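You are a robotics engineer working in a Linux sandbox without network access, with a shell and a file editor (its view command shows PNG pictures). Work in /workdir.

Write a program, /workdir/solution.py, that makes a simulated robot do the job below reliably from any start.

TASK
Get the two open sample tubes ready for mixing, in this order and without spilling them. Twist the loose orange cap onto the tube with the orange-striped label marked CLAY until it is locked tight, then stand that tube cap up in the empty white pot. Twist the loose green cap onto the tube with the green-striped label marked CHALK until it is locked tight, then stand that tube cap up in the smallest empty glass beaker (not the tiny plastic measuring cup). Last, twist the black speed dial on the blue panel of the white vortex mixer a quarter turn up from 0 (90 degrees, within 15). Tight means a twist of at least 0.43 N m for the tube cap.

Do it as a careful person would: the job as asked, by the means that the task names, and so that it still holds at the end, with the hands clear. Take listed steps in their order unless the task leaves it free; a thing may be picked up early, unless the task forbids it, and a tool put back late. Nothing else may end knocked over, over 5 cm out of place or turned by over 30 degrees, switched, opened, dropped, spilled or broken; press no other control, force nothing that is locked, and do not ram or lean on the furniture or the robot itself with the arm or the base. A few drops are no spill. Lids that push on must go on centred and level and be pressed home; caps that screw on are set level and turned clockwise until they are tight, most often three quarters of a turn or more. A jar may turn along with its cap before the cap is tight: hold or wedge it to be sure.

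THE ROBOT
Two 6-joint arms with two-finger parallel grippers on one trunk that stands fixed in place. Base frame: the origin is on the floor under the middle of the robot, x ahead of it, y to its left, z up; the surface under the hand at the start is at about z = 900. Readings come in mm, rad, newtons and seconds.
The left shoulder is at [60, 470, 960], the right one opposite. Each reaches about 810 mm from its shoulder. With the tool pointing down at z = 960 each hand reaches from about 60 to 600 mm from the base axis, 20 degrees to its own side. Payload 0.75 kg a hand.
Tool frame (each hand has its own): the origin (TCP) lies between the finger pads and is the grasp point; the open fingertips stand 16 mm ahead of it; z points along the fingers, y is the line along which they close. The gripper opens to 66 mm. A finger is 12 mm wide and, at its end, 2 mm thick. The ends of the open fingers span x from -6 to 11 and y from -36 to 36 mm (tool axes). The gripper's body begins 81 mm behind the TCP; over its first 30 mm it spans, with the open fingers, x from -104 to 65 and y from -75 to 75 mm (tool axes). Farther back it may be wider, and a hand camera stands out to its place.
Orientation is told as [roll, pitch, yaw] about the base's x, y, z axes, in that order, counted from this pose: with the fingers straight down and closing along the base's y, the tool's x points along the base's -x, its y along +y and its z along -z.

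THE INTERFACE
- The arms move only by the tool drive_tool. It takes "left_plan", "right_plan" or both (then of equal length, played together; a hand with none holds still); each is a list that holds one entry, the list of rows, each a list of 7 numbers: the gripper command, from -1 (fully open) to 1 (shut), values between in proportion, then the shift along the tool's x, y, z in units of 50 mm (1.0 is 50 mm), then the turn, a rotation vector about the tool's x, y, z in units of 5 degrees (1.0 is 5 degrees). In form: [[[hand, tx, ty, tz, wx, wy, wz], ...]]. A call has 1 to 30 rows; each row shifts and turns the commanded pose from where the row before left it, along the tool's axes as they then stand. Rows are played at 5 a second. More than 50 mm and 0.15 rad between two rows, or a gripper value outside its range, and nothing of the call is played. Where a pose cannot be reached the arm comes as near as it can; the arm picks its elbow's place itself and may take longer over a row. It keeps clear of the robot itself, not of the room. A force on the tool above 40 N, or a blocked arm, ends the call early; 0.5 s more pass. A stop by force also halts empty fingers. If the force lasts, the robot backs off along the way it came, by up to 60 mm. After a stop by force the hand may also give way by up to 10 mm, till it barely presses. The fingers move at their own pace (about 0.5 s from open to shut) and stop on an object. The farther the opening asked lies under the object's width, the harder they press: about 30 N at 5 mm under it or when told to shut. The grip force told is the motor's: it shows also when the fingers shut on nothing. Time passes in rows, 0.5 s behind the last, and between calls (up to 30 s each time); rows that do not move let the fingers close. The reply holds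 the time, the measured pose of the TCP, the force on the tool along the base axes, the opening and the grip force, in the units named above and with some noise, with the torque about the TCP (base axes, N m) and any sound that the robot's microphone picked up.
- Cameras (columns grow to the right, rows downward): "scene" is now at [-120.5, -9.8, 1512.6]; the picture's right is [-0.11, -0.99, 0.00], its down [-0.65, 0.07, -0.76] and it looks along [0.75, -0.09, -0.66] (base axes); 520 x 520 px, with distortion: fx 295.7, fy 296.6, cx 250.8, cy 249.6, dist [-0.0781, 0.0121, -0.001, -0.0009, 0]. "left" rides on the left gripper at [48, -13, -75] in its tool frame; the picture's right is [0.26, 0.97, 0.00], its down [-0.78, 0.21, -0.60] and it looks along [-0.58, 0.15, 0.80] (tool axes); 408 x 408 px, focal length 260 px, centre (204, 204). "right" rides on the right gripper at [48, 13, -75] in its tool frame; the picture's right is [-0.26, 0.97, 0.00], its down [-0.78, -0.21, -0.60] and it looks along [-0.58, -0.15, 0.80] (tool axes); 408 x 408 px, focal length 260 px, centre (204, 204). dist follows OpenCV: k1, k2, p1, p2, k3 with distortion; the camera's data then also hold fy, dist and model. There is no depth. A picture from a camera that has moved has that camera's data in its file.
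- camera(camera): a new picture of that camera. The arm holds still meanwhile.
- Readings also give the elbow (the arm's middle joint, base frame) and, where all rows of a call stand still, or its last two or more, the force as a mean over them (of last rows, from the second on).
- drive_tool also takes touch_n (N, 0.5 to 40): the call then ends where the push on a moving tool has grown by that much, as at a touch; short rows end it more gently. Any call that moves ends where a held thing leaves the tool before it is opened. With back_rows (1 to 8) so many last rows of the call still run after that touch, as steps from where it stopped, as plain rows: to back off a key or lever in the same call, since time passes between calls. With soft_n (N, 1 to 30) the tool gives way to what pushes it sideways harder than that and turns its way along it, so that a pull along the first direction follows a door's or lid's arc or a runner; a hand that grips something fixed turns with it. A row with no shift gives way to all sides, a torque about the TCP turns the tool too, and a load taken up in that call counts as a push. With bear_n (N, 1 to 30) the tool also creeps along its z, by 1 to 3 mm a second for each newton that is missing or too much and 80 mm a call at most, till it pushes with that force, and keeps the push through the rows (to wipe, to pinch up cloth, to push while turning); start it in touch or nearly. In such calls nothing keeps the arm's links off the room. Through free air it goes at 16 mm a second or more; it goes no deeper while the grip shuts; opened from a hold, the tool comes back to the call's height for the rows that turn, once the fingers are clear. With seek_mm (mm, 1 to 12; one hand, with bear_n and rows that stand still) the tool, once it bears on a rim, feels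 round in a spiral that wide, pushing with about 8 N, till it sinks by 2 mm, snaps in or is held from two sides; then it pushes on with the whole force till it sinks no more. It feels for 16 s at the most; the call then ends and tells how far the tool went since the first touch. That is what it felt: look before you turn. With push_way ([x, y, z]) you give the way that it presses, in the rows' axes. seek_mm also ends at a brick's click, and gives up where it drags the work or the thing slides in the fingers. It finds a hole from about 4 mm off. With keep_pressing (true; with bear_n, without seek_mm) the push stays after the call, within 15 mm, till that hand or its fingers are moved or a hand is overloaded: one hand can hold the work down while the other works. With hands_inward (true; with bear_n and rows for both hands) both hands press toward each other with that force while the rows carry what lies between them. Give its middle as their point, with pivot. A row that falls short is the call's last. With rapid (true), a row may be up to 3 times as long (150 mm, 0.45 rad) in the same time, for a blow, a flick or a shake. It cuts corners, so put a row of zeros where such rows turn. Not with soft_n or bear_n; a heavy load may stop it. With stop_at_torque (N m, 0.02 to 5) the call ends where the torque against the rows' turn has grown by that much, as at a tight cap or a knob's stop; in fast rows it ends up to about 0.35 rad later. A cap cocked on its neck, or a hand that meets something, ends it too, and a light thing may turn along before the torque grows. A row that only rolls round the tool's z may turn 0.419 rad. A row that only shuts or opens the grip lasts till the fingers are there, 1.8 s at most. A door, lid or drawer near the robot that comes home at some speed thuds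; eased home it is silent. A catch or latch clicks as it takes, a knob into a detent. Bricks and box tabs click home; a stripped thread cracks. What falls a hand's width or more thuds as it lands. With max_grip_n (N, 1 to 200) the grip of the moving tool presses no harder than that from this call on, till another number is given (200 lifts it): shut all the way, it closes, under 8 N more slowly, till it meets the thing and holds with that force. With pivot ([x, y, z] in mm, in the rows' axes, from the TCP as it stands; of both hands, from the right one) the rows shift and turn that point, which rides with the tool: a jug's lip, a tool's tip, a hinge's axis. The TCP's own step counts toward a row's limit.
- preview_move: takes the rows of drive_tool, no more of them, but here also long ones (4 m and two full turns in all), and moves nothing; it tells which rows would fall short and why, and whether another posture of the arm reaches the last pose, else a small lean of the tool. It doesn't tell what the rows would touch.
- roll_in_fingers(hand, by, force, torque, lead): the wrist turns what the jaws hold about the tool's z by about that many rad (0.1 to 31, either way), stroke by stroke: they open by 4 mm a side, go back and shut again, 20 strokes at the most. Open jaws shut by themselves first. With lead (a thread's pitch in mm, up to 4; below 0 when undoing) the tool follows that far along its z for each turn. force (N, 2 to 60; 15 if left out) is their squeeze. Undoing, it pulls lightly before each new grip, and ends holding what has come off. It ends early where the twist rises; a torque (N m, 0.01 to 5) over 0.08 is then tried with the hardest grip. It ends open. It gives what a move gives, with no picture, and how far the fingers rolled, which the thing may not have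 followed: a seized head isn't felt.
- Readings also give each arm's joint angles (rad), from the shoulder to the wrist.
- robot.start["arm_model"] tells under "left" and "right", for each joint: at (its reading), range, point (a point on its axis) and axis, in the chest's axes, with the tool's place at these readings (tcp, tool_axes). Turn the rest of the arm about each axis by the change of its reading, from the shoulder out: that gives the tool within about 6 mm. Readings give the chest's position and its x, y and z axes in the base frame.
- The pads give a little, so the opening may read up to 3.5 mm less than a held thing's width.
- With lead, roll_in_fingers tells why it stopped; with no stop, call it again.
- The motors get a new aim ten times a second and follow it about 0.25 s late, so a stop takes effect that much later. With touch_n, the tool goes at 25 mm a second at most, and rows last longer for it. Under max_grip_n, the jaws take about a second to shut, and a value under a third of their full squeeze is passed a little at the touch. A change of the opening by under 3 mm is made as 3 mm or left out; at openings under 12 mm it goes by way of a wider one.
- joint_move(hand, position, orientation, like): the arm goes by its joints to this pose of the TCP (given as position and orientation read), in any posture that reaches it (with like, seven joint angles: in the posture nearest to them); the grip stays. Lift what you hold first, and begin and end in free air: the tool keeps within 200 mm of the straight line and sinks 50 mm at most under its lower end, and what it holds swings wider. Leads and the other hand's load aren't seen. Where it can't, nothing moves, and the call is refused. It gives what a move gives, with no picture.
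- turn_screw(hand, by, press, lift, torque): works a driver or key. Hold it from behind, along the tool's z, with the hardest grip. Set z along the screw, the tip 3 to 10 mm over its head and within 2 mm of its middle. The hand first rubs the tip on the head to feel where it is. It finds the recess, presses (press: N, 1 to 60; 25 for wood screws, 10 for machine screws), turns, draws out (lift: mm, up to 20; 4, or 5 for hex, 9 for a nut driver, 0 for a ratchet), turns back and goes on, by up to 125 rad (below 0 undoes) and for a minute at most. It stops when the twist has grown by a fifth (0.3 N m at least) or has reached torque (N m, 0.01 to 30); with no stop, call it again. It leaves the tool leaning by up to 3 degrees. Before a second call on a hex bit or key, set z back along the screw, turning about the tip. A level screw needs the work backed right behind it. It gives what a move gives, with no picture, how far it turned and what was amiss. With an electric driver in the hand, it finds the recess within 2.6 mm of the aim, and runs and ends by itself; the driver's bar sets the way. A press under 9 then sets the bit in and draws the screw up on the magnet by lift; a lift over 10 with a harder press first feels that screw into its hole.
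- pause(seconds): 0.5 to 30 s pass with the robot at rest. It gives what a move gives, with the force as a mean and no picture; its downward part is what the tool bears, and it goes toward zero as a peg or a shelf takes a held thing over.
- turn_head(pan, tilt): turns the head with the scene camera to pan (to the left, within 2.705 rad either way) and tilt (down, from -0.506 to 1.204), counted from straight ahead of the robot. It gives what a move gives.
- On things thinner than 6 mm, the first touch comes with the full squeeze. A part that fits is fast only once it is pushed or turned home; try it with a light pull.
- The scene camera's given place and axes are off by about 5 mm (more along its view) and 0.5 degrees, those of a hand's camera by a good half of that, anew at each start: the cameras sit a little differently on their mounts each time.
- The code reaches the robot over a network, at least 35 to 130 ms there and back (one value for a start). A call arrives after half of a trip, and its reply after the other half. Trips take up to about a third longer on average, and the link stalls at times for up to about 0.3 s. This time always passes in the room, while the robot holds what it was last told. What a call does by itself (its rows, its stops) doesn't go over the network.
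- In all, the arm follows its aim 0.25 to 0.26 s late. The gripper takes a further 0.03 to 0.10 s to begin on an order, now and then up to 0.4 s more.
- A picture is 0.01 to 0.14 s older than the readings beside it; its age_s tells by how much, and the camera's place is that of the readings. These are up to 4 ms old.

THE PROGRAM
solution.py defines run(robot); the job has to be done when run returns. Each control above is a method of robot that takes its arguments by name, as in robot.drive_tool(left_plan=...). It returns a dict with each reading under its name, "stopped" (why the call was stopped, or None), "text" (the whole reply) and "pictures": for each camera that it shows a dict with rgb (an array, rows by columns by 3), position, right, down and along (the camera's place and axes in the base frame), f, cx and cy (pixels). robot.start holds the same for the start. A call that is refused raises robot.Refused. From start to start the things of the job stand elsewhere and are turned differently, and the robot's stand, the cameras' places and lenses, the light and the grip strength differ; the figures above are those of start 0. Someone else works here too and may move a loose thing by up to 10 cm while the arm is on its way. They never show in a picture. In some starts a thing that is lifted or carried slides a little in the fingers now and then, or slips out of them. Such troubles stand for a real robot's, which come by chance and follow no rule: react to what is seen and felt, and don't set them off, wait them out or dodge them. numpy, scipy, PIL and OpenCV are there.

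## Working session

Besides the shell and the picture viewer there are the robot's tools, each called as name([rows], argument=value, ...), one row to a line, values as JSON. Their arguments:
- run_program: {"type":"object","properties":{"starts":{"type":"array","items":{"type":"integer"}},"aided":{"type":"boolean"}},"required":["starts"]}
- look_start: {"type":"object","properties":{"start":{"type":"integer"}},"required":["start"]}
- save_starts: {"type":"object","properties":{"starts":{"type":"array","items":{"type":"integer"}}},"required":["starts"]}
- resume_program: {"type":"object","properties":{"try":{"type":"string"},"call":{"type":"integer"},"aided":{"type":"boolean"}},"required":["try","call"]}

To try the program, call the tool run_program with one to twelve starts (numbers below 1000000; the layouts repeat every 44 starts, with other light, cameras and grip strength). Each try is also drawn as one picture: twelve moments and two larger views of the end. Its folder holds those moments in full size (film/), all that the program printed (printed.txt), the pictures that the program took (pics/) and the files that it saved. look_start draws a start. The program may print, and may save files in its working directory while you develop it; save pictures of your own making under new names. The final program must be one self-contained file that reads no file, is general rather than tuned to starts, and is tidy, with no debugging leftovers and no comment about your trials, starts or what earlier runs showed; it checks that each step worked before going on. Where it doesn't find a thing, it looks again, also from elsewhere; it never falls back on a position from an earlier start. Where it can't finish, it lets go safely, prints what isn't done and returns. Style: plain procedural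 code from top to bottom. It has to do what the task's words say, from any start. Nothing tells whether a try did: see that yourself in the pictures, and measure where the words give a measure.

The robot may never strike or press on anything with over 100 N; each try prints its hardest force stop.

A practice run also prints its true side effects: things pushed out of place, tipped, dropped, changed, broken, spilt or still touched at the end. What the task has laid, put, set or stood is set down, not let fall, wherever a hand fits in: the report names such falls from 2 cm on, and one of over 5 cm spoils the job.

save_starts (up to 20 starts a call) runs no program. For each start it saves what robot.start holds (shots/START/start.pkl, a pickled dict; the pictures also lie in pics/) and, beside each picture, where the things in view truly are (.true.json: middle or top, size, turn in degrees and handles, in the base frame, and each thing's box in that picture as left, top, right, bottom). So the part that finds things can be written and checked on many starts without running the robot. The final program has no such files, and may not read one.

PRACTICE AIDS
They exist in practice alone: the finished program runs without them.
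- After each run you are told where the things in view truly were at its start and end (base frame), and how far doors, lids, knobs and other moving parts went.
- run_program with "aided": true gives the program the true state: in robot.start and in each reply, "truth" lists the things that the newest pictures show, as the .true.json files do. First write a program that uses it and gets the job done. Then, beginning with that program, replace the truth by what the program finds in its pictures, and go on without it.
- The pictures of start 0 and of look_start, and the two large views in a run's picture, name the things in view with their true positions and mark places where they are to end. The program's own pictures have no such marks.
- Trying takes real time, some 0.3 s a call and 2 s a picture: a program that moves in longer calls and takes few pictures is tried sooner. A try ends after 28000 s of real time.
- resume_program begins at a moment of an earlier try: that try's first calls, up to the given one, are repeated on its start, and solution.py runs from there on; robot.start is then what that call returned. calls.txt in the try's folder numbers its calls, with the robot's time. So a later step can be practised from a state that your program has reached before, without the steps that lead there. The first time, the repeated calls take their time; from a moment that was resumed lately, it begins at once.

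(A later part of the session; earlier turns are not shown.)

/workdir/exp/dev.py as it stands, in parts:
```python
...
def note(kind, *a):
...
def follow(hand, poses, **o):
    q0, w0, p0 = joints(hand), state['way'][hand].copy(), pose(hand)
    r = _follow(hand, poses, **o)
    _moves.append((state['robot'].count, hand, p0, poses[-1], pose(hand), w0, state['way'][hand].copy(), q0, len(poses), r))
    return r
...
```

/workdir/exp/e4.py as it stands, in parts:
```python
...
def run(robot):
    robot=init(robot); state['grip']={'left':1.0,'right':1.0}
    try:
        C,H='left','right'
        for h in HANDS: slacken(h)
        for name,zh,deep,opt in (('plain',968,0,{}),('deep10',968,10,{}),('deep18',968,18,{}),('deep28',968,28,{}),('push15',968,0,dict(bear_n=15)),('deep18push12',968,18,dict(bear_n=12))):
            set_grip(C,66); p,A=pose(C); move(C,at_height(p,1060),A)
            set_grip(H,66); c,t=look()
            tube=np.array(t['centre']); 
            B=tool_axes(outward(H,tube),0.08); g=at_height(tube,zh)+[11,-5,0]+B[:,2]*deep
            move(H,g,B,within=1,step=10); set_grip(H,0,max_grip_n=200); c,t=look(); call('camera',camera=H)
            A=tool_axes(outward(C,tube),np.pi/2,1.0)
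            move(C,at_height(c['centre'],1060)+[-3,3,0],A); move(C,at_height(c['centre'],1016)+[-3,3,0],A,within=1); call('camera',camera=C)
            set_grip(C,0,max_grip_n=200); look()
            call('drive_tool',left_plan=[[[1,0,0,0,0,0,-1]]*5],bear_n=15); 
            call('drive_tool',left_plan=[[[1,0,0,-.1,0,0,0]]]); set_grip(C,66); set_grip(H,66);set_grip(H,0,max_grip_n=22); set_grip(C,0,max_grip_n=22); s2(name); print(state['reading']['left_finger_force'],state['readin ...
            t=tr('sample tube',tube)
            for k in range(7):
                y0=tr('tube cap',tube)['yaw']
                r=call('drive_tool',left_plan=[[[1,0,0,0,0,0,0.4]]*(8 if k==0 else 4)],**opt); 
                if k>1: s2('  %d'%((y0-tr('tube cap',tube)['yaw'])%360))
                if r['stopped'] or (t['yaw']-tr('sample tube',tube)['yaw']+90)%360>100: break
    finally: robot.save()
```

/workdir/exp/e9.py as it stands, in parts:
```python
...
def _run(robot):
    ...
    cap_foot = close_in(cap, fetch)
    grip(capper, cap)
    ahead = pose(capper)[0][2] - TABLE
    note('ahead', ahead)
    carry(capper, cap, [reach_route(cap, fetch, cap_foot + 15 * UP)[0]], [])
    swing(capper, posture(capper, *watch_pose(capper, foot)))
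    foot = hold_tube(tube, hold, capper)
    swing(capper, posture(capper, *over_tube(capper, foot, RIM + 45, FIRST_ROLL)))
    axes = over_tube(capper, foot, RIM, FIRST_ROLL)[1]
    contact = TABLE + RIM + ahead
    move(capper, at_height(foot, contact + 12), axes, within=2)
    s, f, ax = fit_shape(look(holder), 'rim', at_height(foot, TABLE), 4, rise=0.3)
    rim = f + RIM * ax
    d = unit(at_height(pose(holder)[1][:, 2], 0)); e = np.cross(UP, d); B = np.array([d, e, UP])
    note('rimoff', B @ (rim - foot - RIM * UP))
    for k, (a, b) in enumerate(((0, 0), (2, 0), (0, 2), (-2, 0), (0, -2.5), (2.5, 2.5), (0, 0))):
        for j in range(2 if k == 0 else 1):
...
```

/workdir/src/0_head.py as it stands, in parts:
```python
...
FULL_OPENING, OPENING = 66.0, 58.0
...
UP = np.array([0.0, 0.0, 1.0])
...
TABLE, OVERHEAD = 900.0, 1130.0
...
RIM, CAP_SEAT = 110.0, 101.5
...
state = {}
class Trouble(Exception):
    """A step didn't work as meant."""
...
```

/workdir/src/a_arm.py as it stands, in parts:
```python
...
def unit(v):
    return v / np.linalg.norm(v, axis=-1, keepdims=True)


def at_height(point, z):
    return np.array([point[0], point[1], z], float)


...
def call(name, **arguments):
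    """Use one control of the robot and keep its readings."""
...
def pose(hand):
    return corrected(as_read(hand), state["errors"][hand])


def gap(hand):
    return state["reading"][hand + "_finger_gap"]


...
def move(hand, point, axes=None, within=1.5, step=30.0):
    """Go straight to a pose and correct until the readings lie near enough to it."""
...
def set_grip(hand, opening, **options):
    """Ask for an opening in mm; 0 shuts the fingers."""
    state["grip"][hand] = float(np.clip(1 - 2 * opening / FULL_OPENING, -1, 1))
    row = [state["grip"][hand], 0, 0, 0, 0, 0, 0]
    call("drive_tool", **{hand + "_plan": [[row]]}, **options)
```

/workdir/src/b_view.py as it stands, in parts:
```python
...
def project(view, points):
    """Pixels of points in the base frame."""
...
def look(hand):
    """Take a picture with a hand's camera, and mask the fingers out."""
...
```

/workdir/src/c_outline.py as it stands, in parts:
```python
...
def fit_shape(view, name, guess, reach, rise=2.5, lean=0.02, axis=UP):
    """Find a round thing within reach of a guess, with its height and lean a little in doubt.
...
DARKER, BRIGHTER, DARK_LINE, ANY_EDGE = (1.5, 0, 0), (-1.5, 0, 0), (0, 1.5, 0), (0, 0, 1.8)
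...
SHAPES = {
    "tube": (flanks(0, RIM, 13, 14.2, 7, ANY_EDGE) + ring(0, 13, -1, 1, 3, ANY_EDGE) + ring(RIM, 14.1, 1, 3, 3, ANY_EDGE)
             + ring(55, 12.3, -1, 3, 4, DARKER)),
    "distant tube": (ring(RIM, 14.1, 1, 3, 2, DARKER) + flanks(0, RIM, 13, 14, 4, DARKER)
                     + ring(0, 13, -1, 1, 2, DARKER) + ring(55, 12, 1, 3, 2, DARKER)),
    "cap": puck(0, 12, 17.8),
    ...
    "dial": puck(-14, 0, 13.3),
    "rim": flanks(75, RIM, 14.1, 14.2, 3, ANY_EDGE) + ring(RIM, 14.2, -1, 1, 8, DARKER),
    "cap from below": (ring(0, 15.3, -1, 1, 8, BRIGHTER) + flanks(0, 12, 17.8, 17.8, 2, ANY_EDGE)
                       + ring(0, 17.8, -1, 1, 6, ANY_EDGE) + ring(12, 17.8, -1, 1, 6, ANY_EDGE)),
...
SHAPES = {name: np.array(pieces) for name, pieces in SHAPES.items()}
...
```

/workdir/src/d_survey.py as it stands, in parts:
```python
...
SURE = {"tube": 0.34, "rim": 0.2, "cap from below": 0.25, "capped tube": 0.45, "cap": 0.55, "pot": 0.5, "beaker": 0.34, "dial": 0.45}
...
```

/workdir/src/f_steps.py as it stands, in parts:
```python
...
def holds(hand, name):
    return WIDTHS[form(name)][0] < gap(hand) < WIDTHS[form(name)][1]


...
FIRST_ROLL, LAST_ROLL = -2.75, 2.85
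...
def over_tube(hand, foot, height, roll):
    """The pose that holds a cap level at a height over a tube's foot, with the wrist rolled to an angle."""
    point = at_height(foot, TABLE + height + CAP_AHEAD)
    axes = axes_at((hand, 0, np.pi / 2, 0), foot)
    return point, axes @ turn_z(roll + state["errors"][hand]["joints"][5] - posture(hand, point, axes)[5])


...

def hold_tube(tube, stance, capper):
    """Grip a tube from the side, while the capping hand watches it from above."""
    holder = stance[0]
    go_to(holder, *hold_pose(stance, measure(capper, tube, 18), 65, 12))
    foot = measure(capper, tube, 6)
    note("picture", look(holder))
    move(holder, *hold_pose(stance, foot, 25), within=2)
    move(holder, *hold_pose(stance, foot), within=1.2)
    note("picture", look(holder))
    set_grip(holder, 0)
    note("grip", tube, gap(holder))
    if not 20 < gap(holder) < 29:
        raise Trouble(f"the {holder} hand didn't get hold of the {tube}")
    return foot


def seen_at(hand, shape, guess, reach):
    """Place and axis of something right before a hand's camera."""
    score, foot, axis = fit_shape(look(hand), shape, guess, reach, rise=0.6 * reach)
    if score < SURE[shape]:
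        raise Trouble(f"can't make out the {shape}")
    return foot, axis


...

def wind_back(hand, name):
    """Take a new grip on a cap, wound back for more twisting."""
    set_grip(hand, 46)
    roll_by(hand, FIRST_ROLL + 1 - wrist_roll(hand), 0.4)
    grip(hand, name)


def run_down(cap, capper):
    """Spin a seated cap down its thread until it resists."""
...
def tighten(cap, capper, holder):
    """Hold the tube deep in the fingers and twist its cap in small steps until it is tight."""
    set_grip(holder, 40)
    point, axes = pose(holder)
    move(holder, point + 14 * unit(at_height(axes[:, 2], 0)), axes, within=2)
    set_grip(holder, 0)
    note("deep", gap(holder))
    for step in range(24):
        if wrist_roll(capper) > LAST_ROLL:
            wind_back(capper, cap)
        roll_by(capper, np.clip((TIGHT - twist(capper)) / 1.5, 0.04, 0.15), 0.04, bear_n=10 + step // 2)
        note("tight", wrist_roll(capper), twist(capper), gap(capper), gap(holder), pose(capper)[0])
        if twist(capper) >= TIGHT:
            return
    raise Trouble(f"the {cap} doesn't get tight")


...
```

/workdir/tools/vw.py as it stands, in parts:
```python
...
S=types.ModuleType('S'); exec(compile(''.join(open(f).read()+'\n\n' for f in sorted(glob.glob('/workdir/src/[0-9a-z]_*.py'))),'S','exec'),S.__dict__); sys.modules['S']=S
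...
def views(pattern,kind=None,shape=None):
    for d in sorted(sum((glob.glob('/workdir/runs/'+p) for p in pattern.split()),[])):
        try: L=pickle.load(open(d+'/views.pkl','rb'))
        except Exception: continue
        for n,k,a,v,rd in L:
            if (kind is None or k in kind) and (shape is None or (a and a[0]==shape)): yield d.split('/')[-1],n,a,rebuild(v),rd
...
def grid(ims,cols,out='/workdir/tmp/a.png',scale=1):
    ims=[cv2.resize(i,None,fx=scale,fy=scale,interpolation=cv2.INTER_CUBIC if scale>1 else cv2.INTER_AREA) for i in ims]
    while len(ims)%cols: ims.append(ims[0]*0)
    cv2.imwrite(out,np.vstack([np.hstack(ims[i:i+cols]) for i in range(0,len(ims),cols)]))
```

```bash
cd /workdir; cat > tools/seatbias.py <<'E'
import sys; sys.path.insert(0,'/workdir/tools')
from vw import *
for d in sorted(glob.glob('/workdir/runs/'+sys.argv[1])):
    L=pickle.load(open(d+'/log.pkl','rb')); print(d)
    k=0
    for line in open(d+'/dbg.txt'):
        if ' measure#' in line and (' cap from below ' in line or ' rim ' in line):
            c=int(line.split('/')[0]); tr=L[c-1][2].get('truth'); k+=1
            if k>9: break
            tr=tr['things'] if isinstance(tr,dict) else tr
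            print(line.split(' ',2)[2][:62],[(t['name'][-4:],t['centre'],t.get('tilt')) for t in tr if 'tube' in t['name'] and abs(t['centre'][1]+130)<60])
E
OMP_NUM_THREADS=1 python3 tools/seatbias.py '034*'
```

```text
/workdir/runs/034_start1013
rim  0.43 [401.9,-120.2,900.] [-0.017,-0.004,1.] [400.7,-120.5 [('tube', [401.0, -119.0, 955.0], 1), (' cap', [401.0, -117.0, 1028.0], 0)]
cap from below  0.68 [402.1,-119.6,1021.5] [-0.007,-0.002,1.]  [('tube', [401.0, -119.0, 955.0], 1), (' cap', [401.0, -117.0, 1028.0], 0)]
cap from below  0.66 [400.2,-118.3,1015.1] [-0.005,-0.012,1.]  [('tube', [401.0, -119.0, 955.0], 1), (' cap', [399.0, -116.0, 1022.0], 1)]
cap from below  0.30 [399.1,-126.3,1003.7] [-0.001,-0.002,1.]  [('tube', [397.0, -121.0, 955.0], 1), (' cap', [396.0, -122.0, 1010.0], 1)]
rim  0.55 [399.6,-123.3,900.1] [-0.004,0.002,1.] [400.7,-120.5 [('tube', [399.0, -120.0, 955.0], 1), (' cap', [397.0, -122.0, 1022.0], 1)]
cap from below  0.45 [397.2,-124.2,1015.3] [-0.003,-0.004,1.]  [('tube', [399.0, -120.0, 955.0], 1), (' cap', [396.0, -122.0, 1022.0], 1)]
cap from below  0.34 [401.3,-123.2,1002.7] [-0.016,-0.009,1.]  [('tube', [400.0, -120.0, 955.0], 0), (' cap', [400.0, -120.0, 1010.0], 1)]
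rim  0.52 [398.7,-121.,900.] [-0.001,0.003,1.] [400.7,-120.5,9 [('tube', [399.0, -120.0, 958.0], 0), (' cap', [400.0, -120.0, 1023.0], 1)]
cap from below  0.60 [400.7,-122.8,1015.9] [-0.002,-0.009,1.]  [('tube', [399.0, -120.0, 958.0], 0), (' cap', [400.0, -120.0, 1023.0], 1)]
/workdir/runs/034_start1019
rim  0.50 [459.4,-136.5,900.2] [-0.021,-0.017,1.] [461.,-141.6 [('tube', [451.0, -146.0, 957.0], 1), (' cap', [451.0, -146.0, 1029.0], 0)]
cap from below  0.56 [458.2,-140.2,1021.9] [-0.007,-0.009,1.]  [('tube', [451.0, -146.0, 957.0], 1), (' cap', [451.0, -146.0, 1029.0], 0)]
cap from below  0.52 [457.9,-137.9,1012.7] [0.015,0.016,1.] [4 [('tube', [451.0, -146.0, 958.0], 1), (' cap', [451.0, -144.0, 1019.0], 0)]
cap from below  0.34 [460.8,-138.8,1003.3] [-0.016,-0.004,1.]  [('tube', [453.0, -144.0, 955.0], 0), (' cap', [453.0, -144.0, 1010.0], 0)]
rim  0.54 [458.7,-136.,900.1] [-0.005,-0.003,1.] [461.,-141.6, [('tube', [453.0, -144.0, 957.0], 0), (' cap', [454.0, -144.0, 1023.0], 3)]
cap from below  0.55 [459.9,-138.,1015.7] [0.008,-0.003,1.] [4 [('tube', [453.0, -144.0, 957.0], 0), (' cap', [454.0, -144.0, 1023.0], 3)]
cap from below  0.33 [460.5,-139.1,1003.] [-0.018,-0.007,1.] [ [('tube', [452.0, -144.0, 955.0], 0), (' cap', [452.0, -144.0, 1010.0], 1)]
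rim  0.52 [458.,-136.9,900.1] [-0.004,0.,1.] [461.,-141.6,900. [('tube', [452.0, -144.0, 957.0], 0), (' cap', [452.0, -144.0, 1024.0], 3)]
cap from below  0.56 [459.,-138.2,1017.3] [0.007,-0.004,1.] [4 [('tube', [452.0, -144.0, 957.0], 0), (' cap', [452.0, -144.0, 1024.0], 3)]
/workdir/runs/034_start1025
rim  0.45 [431.8,-156.8,899.9] [-0.002,0.005,1.] [432.7,-157.4 [('tube', [428.0, -159.0, 955.0], 0), (' cap', [427.0, -159.0, 1030.0], 1)]
cap from below  0.63 [431.5,-156.9,1023.6] [-0.006,0.001,1.] [ [('tube', [428.0, -159.0, 955.0], 0), (' cap', [427.0, -159.0, 1030.0], 1)]
cap from below  0.58 [431.3,-156.6,1012.8] [-0.003,-0.001,1.]  [('tube', [428.0, -159.0, 955.0], 0), (' cap', [427.0, -159.0, 1020.0], 1)]
cap from below  0.33 [438.6,-156.4,1004.3] [0.024,0.021,0.999] [('tube', [431.0, -158.0, 955.0], 2), (' cap', [432.0, -157.0, 1010.0], 2)]
rim  0.51 [436.1,-150.5,900.] [-0.023,-0.012,1.] [432.7,-157.4 [('tube', [431.0, -158.0, 959.0], 2), (' cap', [433.0, -156.0, 1024.0], 2)]
cap from below  0.62 [436.2,-153.7,1016.7] [0.012,0.006,1.] [4 [('tube', [431.0, -158.0, 959.0], 1), (' cap', [433.0, -156.0, 1024.0], 2)]
cap from below  0.54 [439.1,-150.7,1008.8] [-0.013,-0.017,1.]  [('tube', [434.0, -156.0, 955.0], 3), (' cap', [435.0, -153.0, 1015.0], 2)]
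rim  0.52 [437.8,-153.3,899.9] [-0.008,0.005,1.] [432.7,-157.4 [('tube', [433.0, -157.0, 955.0], 1), (' cap', [435.0, -154.0, 1020.0], 2)]
cap from below  0.62 [438.2,-151.6,1012.7] [0.003,0.003,1.] [4 [('tube', [432.0, -157.0, 955.0], 1), (' cap', [435.0, -154.0, 1020.0], 2)]
/workdir/runs/034_start1031
rim  0.44 [401.1,-133.7,900.1] [-0.004,0.001,1.] [403.5,-132.7 [('tube', [413.0, -124.0, 955.0], 0), (' cap', [413.0, -125.0, 1026.0], 4)]
cap from below  0.58 [401.2,-135.4,1020.2] [0.001,-0.001,1.] [ [('tube', [413.0, -124.0, 955.0], 0), (' cap', [413.0, -125.0, 1026.0], 4)]
cap from below  0.64 [401.3,-133.1,1014.5] [0.008,0.01,1.] [40 [('tube', [413.0, -124.0, 955.0], 0), (' cap', [413.0, -123.0, 1019.0], 4)]
cap from below  0.30 [405.3,-135.,1003.9] [-0.01,0.01,1.] [405 [('tube', [415.0, -124.0, 955.0], 1), (' cap', [416.0, -123.0, 1010.0], 1)]
rim  0.46 [403.8,-132.4,899.9] [-0.004,0.007,1.] [403.5,-132.7 [('tube', [415.0, -124.0, 956.0], 1), (' cap', [416.0, -126.0, 1020.0], 4)]
cap from below  0.38 [402.9,-136.8,1014.8] [-0.005,-0.01,1.] [ [('tube', [415.0, -124.0, 956.0], 1), (' cap', [415.0, -126.0, 1020.0], 4)]
cap from below  0.33 [403.5,-133.9,1002.3] [-0.013,0.01,1.] [4 [('tube', [414.0, -124.0, 955.0], 1), (' cap', [415.0, -124.0, 1010.0], 1)]
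rim  0.53 [404.1,-132.,900.] [-0.018,-0.004,1.] [403.5,-132.7, [('tube', [414.0, -124.0, 956.0], 1), (' cap', [415.0, -124.0, 1022.0], 1)]
cap from below  0.56 [402.7,-133.2,1015.6] [-0.011,-0.007,1.]  [('tube', [414.0, -124.0, 956.0], 1), (' cap', [415.0, -124.0, 1022.0], 1)]
```

```bash
cd /workdir; python3 - <<'E'
import pickle,numpy as np
for s,a,b in ((1019,62,84),(1013,58,70),(1031,58,72)):
  L=pickle.load(open(f'/workdir/runs/034_start{s}/log.pkl','rb')); print(s)
  for i in range(a,b): 
    n,k,r=L[i]
    if 'clock' in r and ('left_plan' in k or i%4==0): print(i+1,'%.1f'%r['clock'],[(x[0],len(k[x][0]),np.round(np.sum(k[x][0],0)[1:4]*50,1).tolist()) for x in k if 'plan' in x],r['left_position'],r['left_finger_gap'],r['left_ft_force'],r['left_joint angles'][1:6:2])
E
```

```text
1019
63 132.3 [('l', 11, [264.4, -11.3, 32.0])] [430.6, -86.4, 973.2] 58.0 [-8.7, 13.9, 2.9] [0.628, 1.553, -0.497]
66 134.4 [('l', 3, [6.8, -2.0, 40.6])] [451.7, -119.8, 961.3] 58.0 [-9.9, 18.0, 3.8] [0.763, 1.335, -0.412]
67 135.4 [('l', 2, [-3.5, -1.3, 25.0])] [464.1, -142.4, 961.9] 58.0 [-11.8, 18.2, 3.0] [0.85, 1.168, -0.337]
68 136.2 [('l', 1, [-30.5, 6.9, -4.1])] [466.6, -141.3, 961.0] 58.0 [-1.9, 1.9, -6.5] [0.85, 1.162, -0.325]
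69 137.0 [('l', 1, [3.8, -5.1, -2.0])] [465.1, -142.1, 961.6] 58.0 [14.8, -19.7, -5.2] [0.85, 1.166, -0.333]
71 138.1 [('l', 1, [0.0, 0.0, 0.0])] [464.0, -142.4, 961.6] 23.9 [9.1, -14.4, -0.4] [0.848, 1.169, -0.335]
73 144.6 [('r', 3, [-3.9, 3.1, 19.6])] [463.3, -142.3, 963.1] 23.9 [7.5, -11.5, 0.0] [0.845, 1.171, -0.333]
77 147.3 [('r', 1, [3.2, -3.0, 15.9])] [463.4, -142.3, 963.7] 23.9 [6.4, -9.5, -5.2] [0.843, 1.171, -0.333]
1013
61 130.5 [('l', 3, [6.7, 3.5, 40.5])] [391.8, -96.9, 965.6] 58.0 [-8.6, 14.8, 3.4] [0.618, 1.62, -0.576]
62 131.5 [('l', 2, [-3.3, -1.3, 24.2])] [404.3, -117.4, 966.3] 58.0 [-11.0, 15.5, 3.4] [0.682, 1.492, -0.51]
63 132.3 [('l', 1, [-1.7, -4.0, 0.6])] [403.7, -119.0, 965.7] 58.0 [-7.6, 14.0, 4.3] [0.686, 1.489, -0.51]
65 133.9 [('l', 1, [0.0, 0.0, 0.0])] [403.7, -119.8, 966.4] 24.5 [-8.4, 15.9, 3.6] [0.688, 1.485, -0.513]
1031
60 130.4 [('l', 3, [10.0, 5.3, 41.3])] [381.3, -114.5, 968.1] 58.1 [-9.5, 15.4, 3.1] [0.651, 1.571, -0.585]
61 131.4 [('l', 2, [-2.1, -0.6, 25.5])] [395.3, -135.8, 967.6] 58.1 [-7.5, 15.9, 3.0] [0.721, 1.433, -0.517]
62 132.3 [('l', 1, [-0.7, -1.5, 0.2])] [395.1, -137.4, 968.4] 58.1 [-7.0, 16.4, 2.6] [0.724, 1.426, -0.515]
64 134.0 [('l', 1, [0.0, 0.0, 0.0])] [394.2, -138.4, 968.5] 23.8 [-5.1, 10.8, 2.6] [0.724, 1.424, -0.513]
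65 139.3 [('r', 23, [-23.2, -39.2, 66.8])] [394.0, -138.8, 968.6] 23.8 [-4.3, 10.3, 1.9] [0.726, 1.421, -0.511]
69 142.8 [('r', 1, [-0.7, -3.8, 6.3])] [394.0, -139.0, 968.6] 23.8 [-3.1, 6.9, 2.9] [0.726, 1.419, -0.511]
```

```bash
cd /workdir; cat > tools/seatfit.py <<'E'
import sys; sys.path.insert(0,'/workdir/tools')
from vw import *
from multiprocessing import Pool
ring,flanks,DK,BR,LN,AE=S.ring,S.flanks,S.DARKER,S.BRIGHTER,S.DARK_LINE,S.ANY_EDGE
D=[]
for d in sorted(sum((glob.glob('/workdir/runs/'+p) for p in sys.argv[2:]),[])):
    L=pickle.load(open(d+'/log.pkl','rb')); calls={}
    for line in open(d+'/dbg.txt'):
        if ' measure#' in line: calls[int(line.split('#')[1].split()[0])]=int(line.split('/')[0])
    for dd,n,a,v,rd in views(d.split('/')[-1],('measure',)):
        if a[0] not in ('rim','cap from below'): continue
        tr=L[calls[n]-1][2].get('truth'); tr=tr['things'] if isinstance(tr,dict) else tr
        near=lambda nm:min([t for t in tr if t['name']==nm],key=lambda t:np.hypot(*(np.array(t['centre'][:2])-a[2][:2])),default=None)
        t,c=near('sample tube'),near('tube cap')
        if t and c and c['tilt']<=3 and t['tilt']<=1 and c['centre'][2]-t['centre'][2]>62.5 and np.hypot(*(np.array(c['centre'][:2])-t['centre'][:2]))<6:
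            D.append((dd[-4:],n,v,np.array(t['centre']),np.array(c['centre']),a))
print(len(D))
exec(open(sys.argv[1]).read())
for k,v in C.items(): S.SHAPES[k]=np.array(v)
def one(x):
    k,i=x; s,n,v,t,c,a=D[i]; ref=a[2]+(110*a[3] if a[0]=='rim' else 0)
    if k.startswith('rim'):
        sc,f,ax=S.fit_shape(v,k,S.at_height(ref,t[2]-55),4,rise=0.3); p=f+110*ax; T=t+55*ax
    else:
        sc,p,ax=S.fit_shape(v,k,S.at_height(ref,c[2]-6),4,rise=0.3); T=c-6*ax
    d=S.unit(S.at_height(p-v['place'],0)); return sc,(p-T)@d,(p-T)@np.cross(S.UP,d)
ss=np.array([x[0] for x in D]); ref=None; np.set_printoptions(precision=2)
for k in C:
    R=np.array(Pool(2).map(one,[(k,i) for i in range(len(D))]))
    m=np.array([R[ss==s].mean(0) for s in sorted(set(ss))]); sd=np.mean([R[ss==s].std(0) for s in sorted(set(ss))],0)
    if ref is None: ref=m
    print(k,'score %.3f min %.2f'%(R[:,0].mean(),R[:,0].min()),'depth',m[:,1]-ref[:,1],'lat',m[:,2]-ref[:,2],'sd',sd[1:],flush=True)
E
cat > tmp/c.py <<'E'
rim=lambda r,f,k=DK:flanks(75,110,f-.1,f,3,AE)+ring(110,r,-1,1,8,k)
cap=lambda i,o:ring(0,i,-1,1,8,BR)+flanks(0,12,o,o,2,AE)+ring(0,o,-1,1,6,AE)+ring(12,o,-1,1,6,AE)
C={'rim0':rim(14.2,14.2),'rim1':rim(14.6,14.2),'rim2':rim(13.8,14.2),'rim3':rim(14.2,13.9),'rim4':rim(14.2,14.5),'rim5':rim(14.2,14.2,AE),
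'cap0':cap(15.3,17.8),'cap1':cap(14.9,17.8),'cap2':cap(15.7,17.8),'cap3':cap(15.3,17.4),'cap4':cap(15.3,18.1)}
E
time OMP_NUM_THREADS=1 OPENBLAS_NUM_THREADS=1 python3 tools/seatfit.py tmp/c.py '034*' '033*'; cat > tmp/z.py <<'E'
import sys; sys.path.insert(0,'/workdir/tools')
from vw import *
ims=[];k={}
for d,n,a,v,rd in views('034_*',('measure',),'cap from below'):
    k[d]=k.get(d,0)+1
    if k[d]>3: continue
    c=S.project(v,a[2]).astype(int); im=np.pad(v['rgb'][...,::-1],((200,200),(200,200),(0,0)))[c[1]+140:c[1]+260,c[0]+140:c[0]+260]
    ims.append(cv2.resize(im,(250,250),interpolation=cv2.INTER_CUBIC))
grid(ims,6)
E
python3 tmp/z.py
```

```text
73
rim0 score 0.518 min 0.39 depth [0. 0. 0. 0. 0. 0. 0. 0.] lat [0. 0. 0. 0. 0. 0. 0. 0.] sd [0.71 1.04]
rim1 score 0.529 min 0.42 depth [0.44 0.32 0.68 0.44 0.3  0.66 0.31 0.23] lat [-0.28 -0.3   0.27  0.46 -0.17 -0.18  0.09 -0.22] sd [0.75 0.92]
rim2 score 0.500 min 0.37 depth [-0.33 -0.05 -0.33 -0.52 -0.59 -0.27 -0.66  0.  ] lat [ 0.02 -0.1   0.05 -0.73  0.01 -0.04 -0.37  0.21] sd [0.7  1.08]
rim3 score 0.521 min 0.41 depth [-0.04  0.24  0.11  0.34 -0.04  0.22 -0.15  0.33] lat [-0.26 -0.5   0.13  0.16  0.11 -0.61  0.12  0.94] sd [0.69 0.81]
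rim4 score 0.516 min 0.41 depth [ 0.03  0.2   0.08 -0.08 -0.24 -0.18 -0.05  0.06] lat [ 0.06  0.08  0.47 -1.31  0.59 -0.52  0.09 -0.11] sd [0.73 0.89]
rim5 score 0.545 min 0.45 depth [-0.87 -0.06 -0.01  0.13 -0.02 -0.01 -0.2  -0.05] lat [ 0.45 -0.06  0.31 -0.44  0.1  -0.01 -0.12  0.02] sd [0.99 0.98]
cap0 score 0.578 min 0.42 depth [ 0.59  0.82  0.6   0.3   1.09  0.56  0.97 -0.5 ] lat [-0.84  0.12  0.37 -2.01  0.59 -1.64 -0.83 -1.76] sd [0.63 0.83]
cap1 score 0.585 min 0.44 depth [ 0.25  0.62  0.4   0.05  0.86  0.35  0.76 -0.71] lat [-0.66  0.11  0.36 -1.93  0.62 -1.48 -0.76 -1.76] sd [0.63 0.84]
cap2 score 0.531 min 0.38 depth [1.14 1.12 1.05 1.28 1.66 1.23 1.52 0.46] lat [-0.68  0.18  0.38 -1.57  0.72 -1.6  -0.84 -1.43] sd [0.74 0.91]
cap3 score 0.547 min 0.39 depth [ 0.79  0.6   0.53  0.73  1.19  0.75  0.97 -0.1 ] lat [-0.89  0.07  0.41 -1.56  0.77 -1.46 -0.87 -1.25] sd [0.72 0.93]
cap4 score 0.576 min 0.43 depth [ 0.86  1.09  0.86  0.57  1.36  0.78  1.25 -0.13] lat [-0.83  0.18  0.33 -2.01  0.64 -1.69 -0.79 -1.79] sd [0.64 0.82]
real	3m20.468s
user	5m41.964s
sys	0m10.999s
```

View /workdir/tmp/a.png

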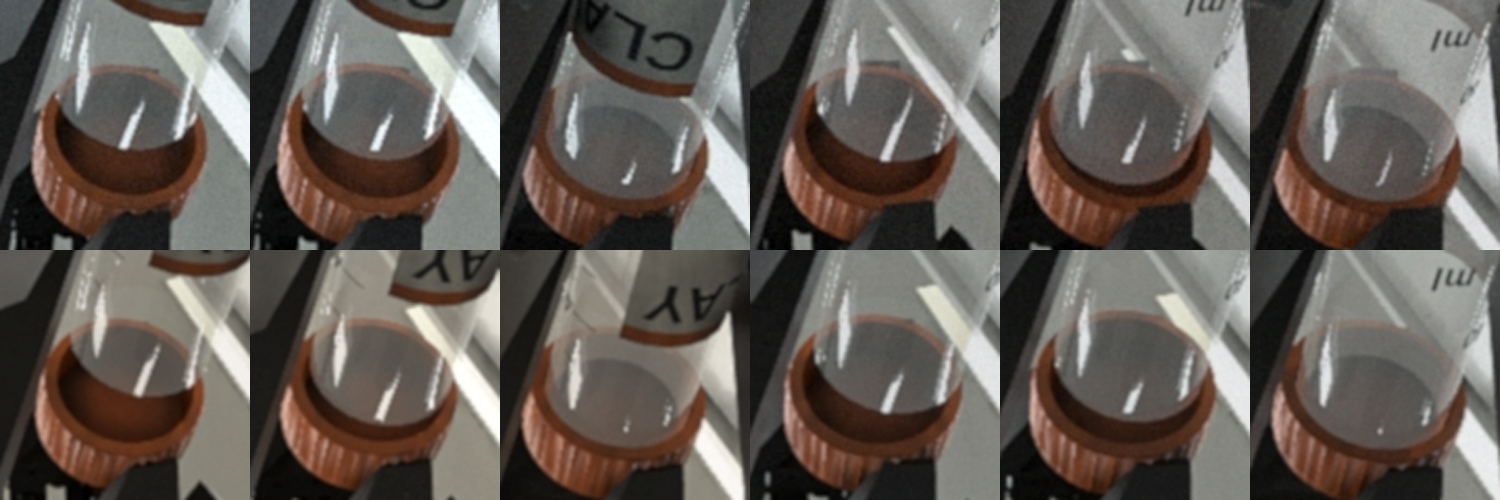

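```bash
cd /workdir; python3 - <<'E'
def sub(f,a,b):
    s=open(f).read(); assert s.count(a)==1,(f,a,s.count(a)); open(f,'w').write(s.replace(a,b))
sub('src/c_outline.py','"rim": flanks(75, RIM, 14.1, 14.2, 3, ANY_EDGE) + ring(RIM, 14.2, -1, 1, 8, DARKER),','"rim": flanks(80, RIM, 13.9, 14.0, 2, ANY_EDGE) + ring(RIM, 14.6, -1, 1, 10, DARKER),')
sub('src/c_outline.py','(ring(0, 15.3, -1, 1, 8, BRIGHTER)','(ring(0, 15.0, -1, 1, 8, BRIGHTER)')
s=open('src/f_steps.py').read()
a=s.index('def seen_at'); b=s.index('def wind_back')
s=s[:a]+'''def seen(view, shape, guess, reach):
    """Foot and axis of something right before a hand's camera, at a known height."""
    score, foot, axis = fit_shape(view, shape, guess, reach, rise=0.3)
    if score < SURE[shape]:
        raise Trouble(f"can't make out the {shape}")
    return foot, axis


def seat_cap(cap, capper, holder, foot, ahead):
    """Steer a held cap onto a held tube by the holding hand's camera, sliding it lightly over the rim if it lands there."""
    def height():
        return pose(capper)[0][2] - ahead - TABLE - RIM

    for _ in range(3):
        move(capper, *over_tube(capper, foot, RIM + ahead + 12, FIRST_ROLL), within=2.5)
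        for step, sink in enumerate((6, 3.5, 5.5, 0.7, 0.7, 0.7, 0.7)):
            view, (point, axes) = look(holder), pose(capper)
            if not holds(capper, cap):
                raise Trouble(f"the {cap} slipped out of the fingers")
            if step < 3:
                place, axis = seen(view, "rim", at_height(foot, TABLE), 4)
                rim, sink = place + RIM * axis, height() - (6, 2.5, -3)[step]
            off = at_height(rim - seen(view, "cap from below", point - ahead * UP, 6)[0], 0)
            follow(capper, [(point + off - sink * UP, axes)])
            note("steer", step, off, at_height(pose(capper)[0] - point - off, height()), rim - foot)
            if step > 1 and height() < -2.2:
                return
        follow(capper, [(pose(capper)[0] + 12 * UP, axes)])
    raise Trouble(f"the {cap} won't go over the tube's mouth")


'''+s[b:]
s=s.replace('''        raise Trouble(f"the {holder} hand didn't get hold of the {tube}")
''','''        raise Trouble(f"the {holder} hand didn't get hold of the {tube}")
    bear_down(holder)
''').replace('''def hold_tube(''','''def bear_down(hand):
    """Keep a held tube lightly pressed on the table."""
    follow(hand, [(pose(hand)[0] - 2.5 * UP, pose(hand)[1])])


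def hold_tube(''').replace('''    note("deep", gap(holder))
''','''    bear_down(holder)
    note("deep", gap(holder))
''')
open('src/f_steps.py','w').write(s)
s=open('exp/e9.py').read()
a=s.index("    axes = over_tube(")
s=s[:a]+'''    for k in range(7):
        t0 = state['reading']['clock']
        try: seat_cap(cap, capper, holder, foot, ahead); ok = True
        except Trouble as e: ok = str(e)
        z = pose(capper)[0][2]
        follow(capper, [(pose(capper)[0] - 4 * UP, pose(capper)[1])])
        tr = call('camera', camera=holder).get('truth'); tr = tr['things'] if isinstance(tr, dict) else tr
        note('SEATED', ok, state['reading']['clock'] - t0, z - ahead - 1010, pose(capper)[0][2] - ahead - 1010, [(np.array(t['centre']), t['tilt']) for t in tr if 'tube' in t['name'] and np.hypot(*(t['centre'][:2] - foot[:2])) < 30])
        if k < 6:
            follow(capper, line(pose(capper), (pose(capper)[0] + 20 * UP, pose(capper)[1]), 5))
            move(capper, *over_tube(capper, foot + np.r_[np.random.normal(0, 2, 2), 0], RIM + 45, FIRST_ROLL), within=3)
    state['capped'].add(tube)
    run_down(cap, capper)
    tighten(cap, capper, holder)
    set_grip(capper, OPENING)
    move(capper, pose(capper)[0] + 40 * UP, within=8)
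    set_grip(holder, OPENING)
'''
open('exp/e9.py','w').write(s)
E
tools/mk.sh exp/dev.py exp/lay.py exp/e9.py
```

```text
built
```

run_program(starts=[1019,1031,1037,1041], aided=true)

```text
start 1019: the program ran to its end; ended at 226 s after 156 calls; force stops 0; side effects: none; picture: runs/035_start1019/film.png
truly, at the start (base frame, mm): sample tube middle [453.0, -147.0, 955.0], turned 44.0 degrees; rod pot middle [560.0, 2.0, 945.0], turned 19.0 degrees; sample tube middle [454.0, 275.0, 955.0], turned -149.0 degrees; small beaker middle [650.0, 48.0, 936.0], turned -137.0 degrees; vortex speed dial middle [593.0, 258.0, 953.0], turned to 0.0 degrees (shut 0.0, open 180.0); tube cap middle [341.0, -390.0, 993.0], turned -110.0 degrees; sample tube middle [341.0, -390.0, 948.0], turned -110.0 degrees; steel nut middle [369.0, -490.0, 902.0], turned -75.0 degrees; glass beaker middle [408.0, -337.0, 945.0], turned -115.0 degrees; tube cap middle [350.0, 170.0, 906.0], turned -90.0 degrees; syringe tip cap middle [390.0, -572.0, 908.0], turned -90.0 degrees; run key middle [514.0, -479.0, 945.0], slid to -0.0 (shut 0.0, open 2.0); stop key middle [514.0, -455.0, 945.0], slid to -0.0 (shut 0.0, open 2.0); volume key middle [514.0, -431.0, 945.0], slid to -0.0 (shut 0.0, open 2.0); rate key middle [514.0, -407.0, 945.0], slid to -0.0 (shut 0.0, open 2.0); tube cap middle [350.0, 10.0, 906.0], turned -90.0 degrees
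truly, at the end (base frame, mm): sample tube middle [451.0, -147.0, 955.0], turned 44.0 degrees; rod pot middle [560.0, 2.0, 945.0], turned 19.0 degrees; sample tube middle [454.0, 275.0, 955.0], turned -149.0 degrees; small beaker middle [650.0, 48.0, 936.0], turned -137.0 degrees; vortex speed dial middle [593.0, 258.0, 953.0], turned to 0.0 degrees (shut 0.0, open 180.0); tube cap middle [451.0, -147.0, 1007.0], turned 151.0 degrees; measuring cup middle [542.0, -195.0, 919.0], turned -90.0 degrees; glass beaker middle [408.0, -337.0, 945.0], turned -115.0 degrees; computer mouse middle [690.0, -178.0, 919.0], turned -10.0 degrees; rate key middle [514.0, -407.0, 945.0], slid to -0.0 (shut 0.0, open 2.0); sample tube middle [341.0, -390.0, 948.0], turned -110.0 degrees; tube cap middle [341.0, -390.0, 993.0], turned -110.0 degrees; volume key middle [514.0, -431.0, 945.0], slid to -0.0 (shut 0.0, open 2.0); stop key middle [514.0, -455.0, 945.0], slid to -0.0 (shut 0.0, open 2.0); run key middle [514.0, -479.0, 945.0], slid to -0.0 (shut 0.0, open 2.0); syringe pump middle [611.0, -440.0, 956.0], turned -90.0 degrees
truly, parts that move: vortex speed dial turns from 0 (shut) to 180 (open) degrees: 0 at the start, 0 to 0 on the way, 0 at the end; run key slides from 0 (shut) to 2 (open) mm: -0 at the start, -0 to -0 on the way, -0 at the end; stop key slides from 0 (shut) to 2 (open) mm: -0 at the start, -0 to -0 on the way, -0 at the end; volume key slides from 0 (shut) to 2 (open) mm: -0 at the start, -0 to -0 on the way, -0 at the end; rate key slides from 0 (shut) to 2 (open) mm: -0 at the start, -0 to -0 on the way, -0 at the end; stir dial turns from 0 (shut) to 180 (open) degrees: 0 at the start, 0 to 0 on the way, 0 at the end; vortex cup slides from 0 (shut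) to 4 (open) mm: -0 at the start, -0 to -0 on the way, -0 at the end; heat dial turns from 0 (shut) to 180 (open) degrees: 0 at the start, 0 to 0 on the way, 0 at the end

start 1031: the program ran to its end; ended at 275 s after 207 calls; force stops 0; side effects: none; picture: runs/035_start1031/film.png
truly, at the start (base frame, mm): sample tube middle [414.0, -123.0, 955.0], turned 42.0 degrees; rod pot middle [526.0, -146.0, 945.0], turned 101.0 degrees; sample tube middle [468.0, 217.0, 955.0], turned 67.0 degrees; small beaker middle [645.0, -52.0, 936.0], turned 76.0 degrees; vortex speed dial middle [593.0, 158.0, 953.0], turned to 0.0 degrees (shut 0.0, open 180.0); tube cap middle [350.0, -90.0, 906.0], turned -90.0 degrees; tube cap middle [350.0, 70.0, 906.0], turned -90.0 degrees; measuring cup middle [542.0, -295.0, 919.0], turned -90.0 degrees; tube cap middle [341.0, -490.0, 993.0], turned -110.0 degrees; glass beaker middle [408.0, -437.0, 945.0], turned -115.0 degrees; stir dial middle [559.0, 370.0, 951.0], turned to 0.0 degrees (shut 0.0, open 180.0); sample tube middle [341.0, -490.0, 948.0], turned -110.0 degrees
truly, at the end (base frame, mm): sample tube middle [415.0, -126.0, 955.0], turned 41.0 degrees; rod pot middle [526.0, -146.0, 945.0], turned 101.0 degrees; sample tube middle [468.0, 217.0, 955.0], turned 67.0 degrees; small beaker middle [645.0, -52.0, 936.0], turned 76.0 degrees; vortex speed dial middle [593.0, 158.0, 953.0], turned to 0.0 degrees (shut 0.0, open 180.0); tube cap middle [415.0, -126.0, 1007.0], turned -142.0 degrees; measuring cup middle [542.0, -295.0, 919.0], turned -90.0 degrees; glass beaker middle [408.0, -437.0, 945.0], turned -115.0 degrees; computer mouse middle [690.0, -278.0, 919.0], turned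 -10.0 degrees; dial middle [760.0, -70.0, 948.0], turned to 0.0 degrees (shut 0.0, open 355.0); kitchen timer middle [760.0, -70.0, 917.0], turned -90.0 degrees; sample tube middle [341.0, -490.0, 948.0], turned -110.0 degrees; tube cap middle [341.0, -490.0, 993.0], turned -110.0 degrees; rate key middle [514.0, -507.0, 945.0], slid to -0.0 (shut 0.0, open 2.0); volume key middle [514.0, -531.0, 945.0], slid to -0.0 (shut 0.0, open 2.0); vortex mixer middle [658.0, 180.0, 941.0], turned -90.0 degrees
truly, parts that move: vortex speed dial turns from 0 (shut) to 180 (open) degrees: 0 at the start, 0 to 0 on the way, 0 at the end; stir dial turns from 0 (shut) to 180 (open) degrees: 0 at the start, 0 to 0 on the way, 0 at the end; heat dial turns from 0 (shut) to 180 (open) degrees: 0 at the start, 0 to 0 on the way, 0 at the end; rate key slides from 0 (shut) to 2 (open) mm: -0 at the start, -0 to -0 on the way, -0 at the end; vortex cup slides from 0 (shut) to 4 (open) mm: -0 at the start, -0 to -0 on the way, -0 at the end; volume key slides from 0 (shut) to 2 (open) mm: -0 at the start, -0 to -0 on the way, -0 at the end; stop key slides from 0 (shut) to 2 (open) mm: -0 at the start, -0 to -0 on the way, -0 at the end; dial turns from 0 (shut) to 355 (open) degrees: 0 at the start, 0 to 0 on the way, 0 at the end

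start 1037: the program ran to its end; ended at 255 s after 199 calls; force stops 0; side effects: none; picture: runs/035_start1037/film.png
truly, at the start (base frame, mm): sample tube middle [381.0, -126.0, 955.0], turned 2.0 degrees; rod pot middle [560.0, -27.0, 945.0], turned 178.0 degrees; sample tube middle [418.0, 325.0, 955.0], turned 127.0 degrees; small beaker middle [710.0, 134.0, 936.0], turned -36.0 degrees; vortex speed dial middle [593.0, 258.0, 953.0], turned to 0.0 degrees (shut 0.0, open 180.0); tube cap middle [341.0, -390.0, 993.0], turned -110.0 degrees; sample tube middle [341.0, -390.0, 948.0], turned -110.0 degrees; steel nut middle [369.0, -490.0, 902.0], turned -75.0 degrees; glass beaker middle [408.0, -337.0, 945.0], turned -115.0 degrees; syringe tip cap middle [390.0, -572.0, 908.0], turned -90.0 degrees; tube cap middle [350.0, 170.0, 906.0], turned -90.0 degrees; run key middle [514.0, -479.0, 945.0], slid to -0.0 (shut 0.0, open 2.0); stop key middle [514.0, -455.0, 945.0], slid to -0.0 (shut 0.0, open 2.0); volume key middle [514.0, -431.0, 945.0], slid to -0.0 (shut 0.0, open 2.0); rate key middle [514.0, -407.0, 945.0], slid to -0.0 (shut 0.0, open 2.0); tube cap middle [350.0, 10.0, 906.0], turned -90.0 degrees
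truly, at the end (base frame, mm): sample tube middle [382.0, -128.0, 955.0], turned 0.0 degrees; rod pot middle [560.0, -27.0, 945.0], turned 178.0 degrees; sample tube middle [418.0, 325.0, 955.0], turned 127.0 degrees; small beaker middle [710.0, 134.0, 936.0], turned -36.0 degrees; vortex speed dial middle [593.0, 258.0, 953.0], turned to 0.0 degrees (shut 0.0, open 180.0); tube cap middle [382.0, -128.0, 1007.0], turned 154.0 degrees; measuring cup middle [542.0, -195.0, 919.0], turned -90.0 degrees; glass beaker middle [408.0, -337.0, 945.0], turned -115.0 degrees; sample tube middle [341.0, -390.0, 948.0], turned -110.0 degrees; tube cap middle [341.0, -390.0, 993.0], turned -110.0 degrees; rate key middle [514.0, -407.0, 945.0], slid to -0.0 (shut 0.0, open 2.0); computer mouse middle [690.0, -178.0, 919.0], turned -10.0 degrees; volume key middle [514.0, -431.0, 945.0], slid to -0.0 (shut 0.0, open 2.0); stop key middle [514.0, -455.0, 945.0], slid to -0.0 (shut 0.0, open 2.0); steel nut middle [369.0, -490.0, 902.0], turned -75.0 degrees; run key middle [514.0, -479.0, 945.0], slid to -0.0 (shut 0.0, open 2.0)
truly, parts that move: vortex speed dial turns from 0 (shut) to 180 (open) degrees: 0 at the start, 0 to 0 on the way, 0 at the end; run key slides from 0 (shut) to 2 (open) mm: -0 at the start, -0 to -0 on the way, -0 at the end; stop key slides from 0 (shut) to 2 (open) mm: -0 at the start, -0 to -0 on the way, -0 at the end; volume key slides from 0 (shut) to 2 (open) mm: -0 at the start, -0 to -0 on the way, -0 at the end; rate key slides from 0 (shut) to 2 (open) mm: -0 at the start, -0 to -0 on the way, -0 at the end; heat dial turns from 0 (shut) to 180 (open) degrees: 0 at the start, 0 to 0 on the way, 0 at the end; stir dial turns from 0 (shut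) to 180 (open) degrees: 0 at the start, 0 to 0 on the way, 0 at the end; vortex cup slides from 0 (shut) to 4 (open) mm: -0 at the start, -0 to -0 on the way, -0 at the end

start 1041: the program ran to its end; ended at 235 s after 159 calls; force stops 0; side effects: none; picture: runs/035_start1041/film.png
truly, at the start (base frame, mm): sample tube middle [379.0, -135.0, 955.0], turned 45.0 degrees; rod pot middle [519.0, -154.0, 945.0], turned -51.0 degrees; sample tube middle [423.0, -42.0, 955.0], turned 100.0 degrees; small beaker middle [670.0, -118.0, 936.0], turned 75.0 degrees; vortex speed dial middle [593.0, 58.0, 953.0], turned to 0.0 degrees (shut 0.0, open 180.0); tube cap middle [350.0, -190.0, 906.0], turned -90.0 degrees; tube cap middle [350.0, -30.0, 906.0], turned -90.0 degrees; heat dial middle [559.0, 370.0, 951.0], turned to 0.0 degrees (shut 0.0, open 180.0); beaker with blue crystals middle [580.0, 485.0, 947.0], turned -90.0 degrees; large beaker middle [595.0, 590.0, 956.0], turned -90.0 degrees; stir dial middle [559.0, 270.0, 951.0], turned to 0.0 degrees (shut 0.0, open 180.0); measuring cup middle [542.0, -395.0, 919.0], turned -90.0 degrees; glass beaker middle [408.0, -537.0, 945.0], turned -115.0 degrees; tube cap middle [341.0, -590.0, 993.0], turned -110.0 degrees; sample tube middle [341.0, -590.0, 948.0], turned -110.0 degrees
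truly, at the end (base frame, mm): sample tube middle [376.0, -136.0, 955.0], turned 43.0 degrees; rod pot middle [519.0, -154.0, 945.0], turned -51.0 degrees; sample tube middle [423.0, -42.0, 955.0], turned 100.0 degrees; small beaker middle [670.0, -118.0, 936.0], turned 75.0 degrees; vortex speed dial middle [593.0, 58.0, 953.0], turned to 0.0 degrees (shut 0.0, open 180.0); tube cap middle [376.0, -136.0, 1007.0], turned 107.0 degrees; tube cap middle [350.0, -30.0, 906.0], turned -90.0 degrees; measuring cup middle [542.0, -395.0, 919.0], turned -90.0 degrees; vortex mixer middle [658.0, 80.0, 941.0], turned -90.0 degrees; vortex cup middle [673.0, 80.0, 994.0], slid to -0.0 (shut 0.0, open 4.0); dial middle [760.0, -170.0, 948.0], turned to 0.0 degrees (shut 0.0, open 355.0); kitchen timer middle [760.0, -170.0, 917.0], turned -90.0 degrees; computer mouse middle [690.0, -378.0, 919.0], turned -10.0 degrees; glass beaker middle [408.0, -537.0, 945.0], turned -115.0 degrees; stir dial middle [559.0, 270.0, 951.0], turned to 0.0 degrees (shut 0.0, open 180.0); sample tube middle [341.0, -590.0, 948.0], turned -110.0 degrees
truly, parts that move: vortex speed dial turns from 0 (shut) to 180 (open) degrees: 0 at the start, 0 to 0 on the way, 0 at the end; heat dial turns from 0 (shut) to 180 (open) degrees: 0 at the start, 0 to 0 on the way, 0 at the end; stir dial turns from 0 (shut) to 180 (open) degrees: 0 at the start, 0 to 0 on the way, 0 at the end; rate key slides from 0 (shut) to 2 (open) mm: -0 at the start, -0 to -0 on the way, -0 at the end; volume key slides from 0 (shut) to 2 (open) mm: -0 at the start, -0 to -0 on the way, -0 at the end; stop key slides from 0 (shut) to 2 (open) mm: -0 at the start, -0 to -0 on the way, -0 at the end; vortex cup slides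 from 0 (shut) to 4 (open) mm: -0 at the start, -0 to -0 on the way, -0 at the end; run key slides from 0 (shut) to 2 (open) mm: -0 at the start, -0 to -0 on the way, -0 at the end
```

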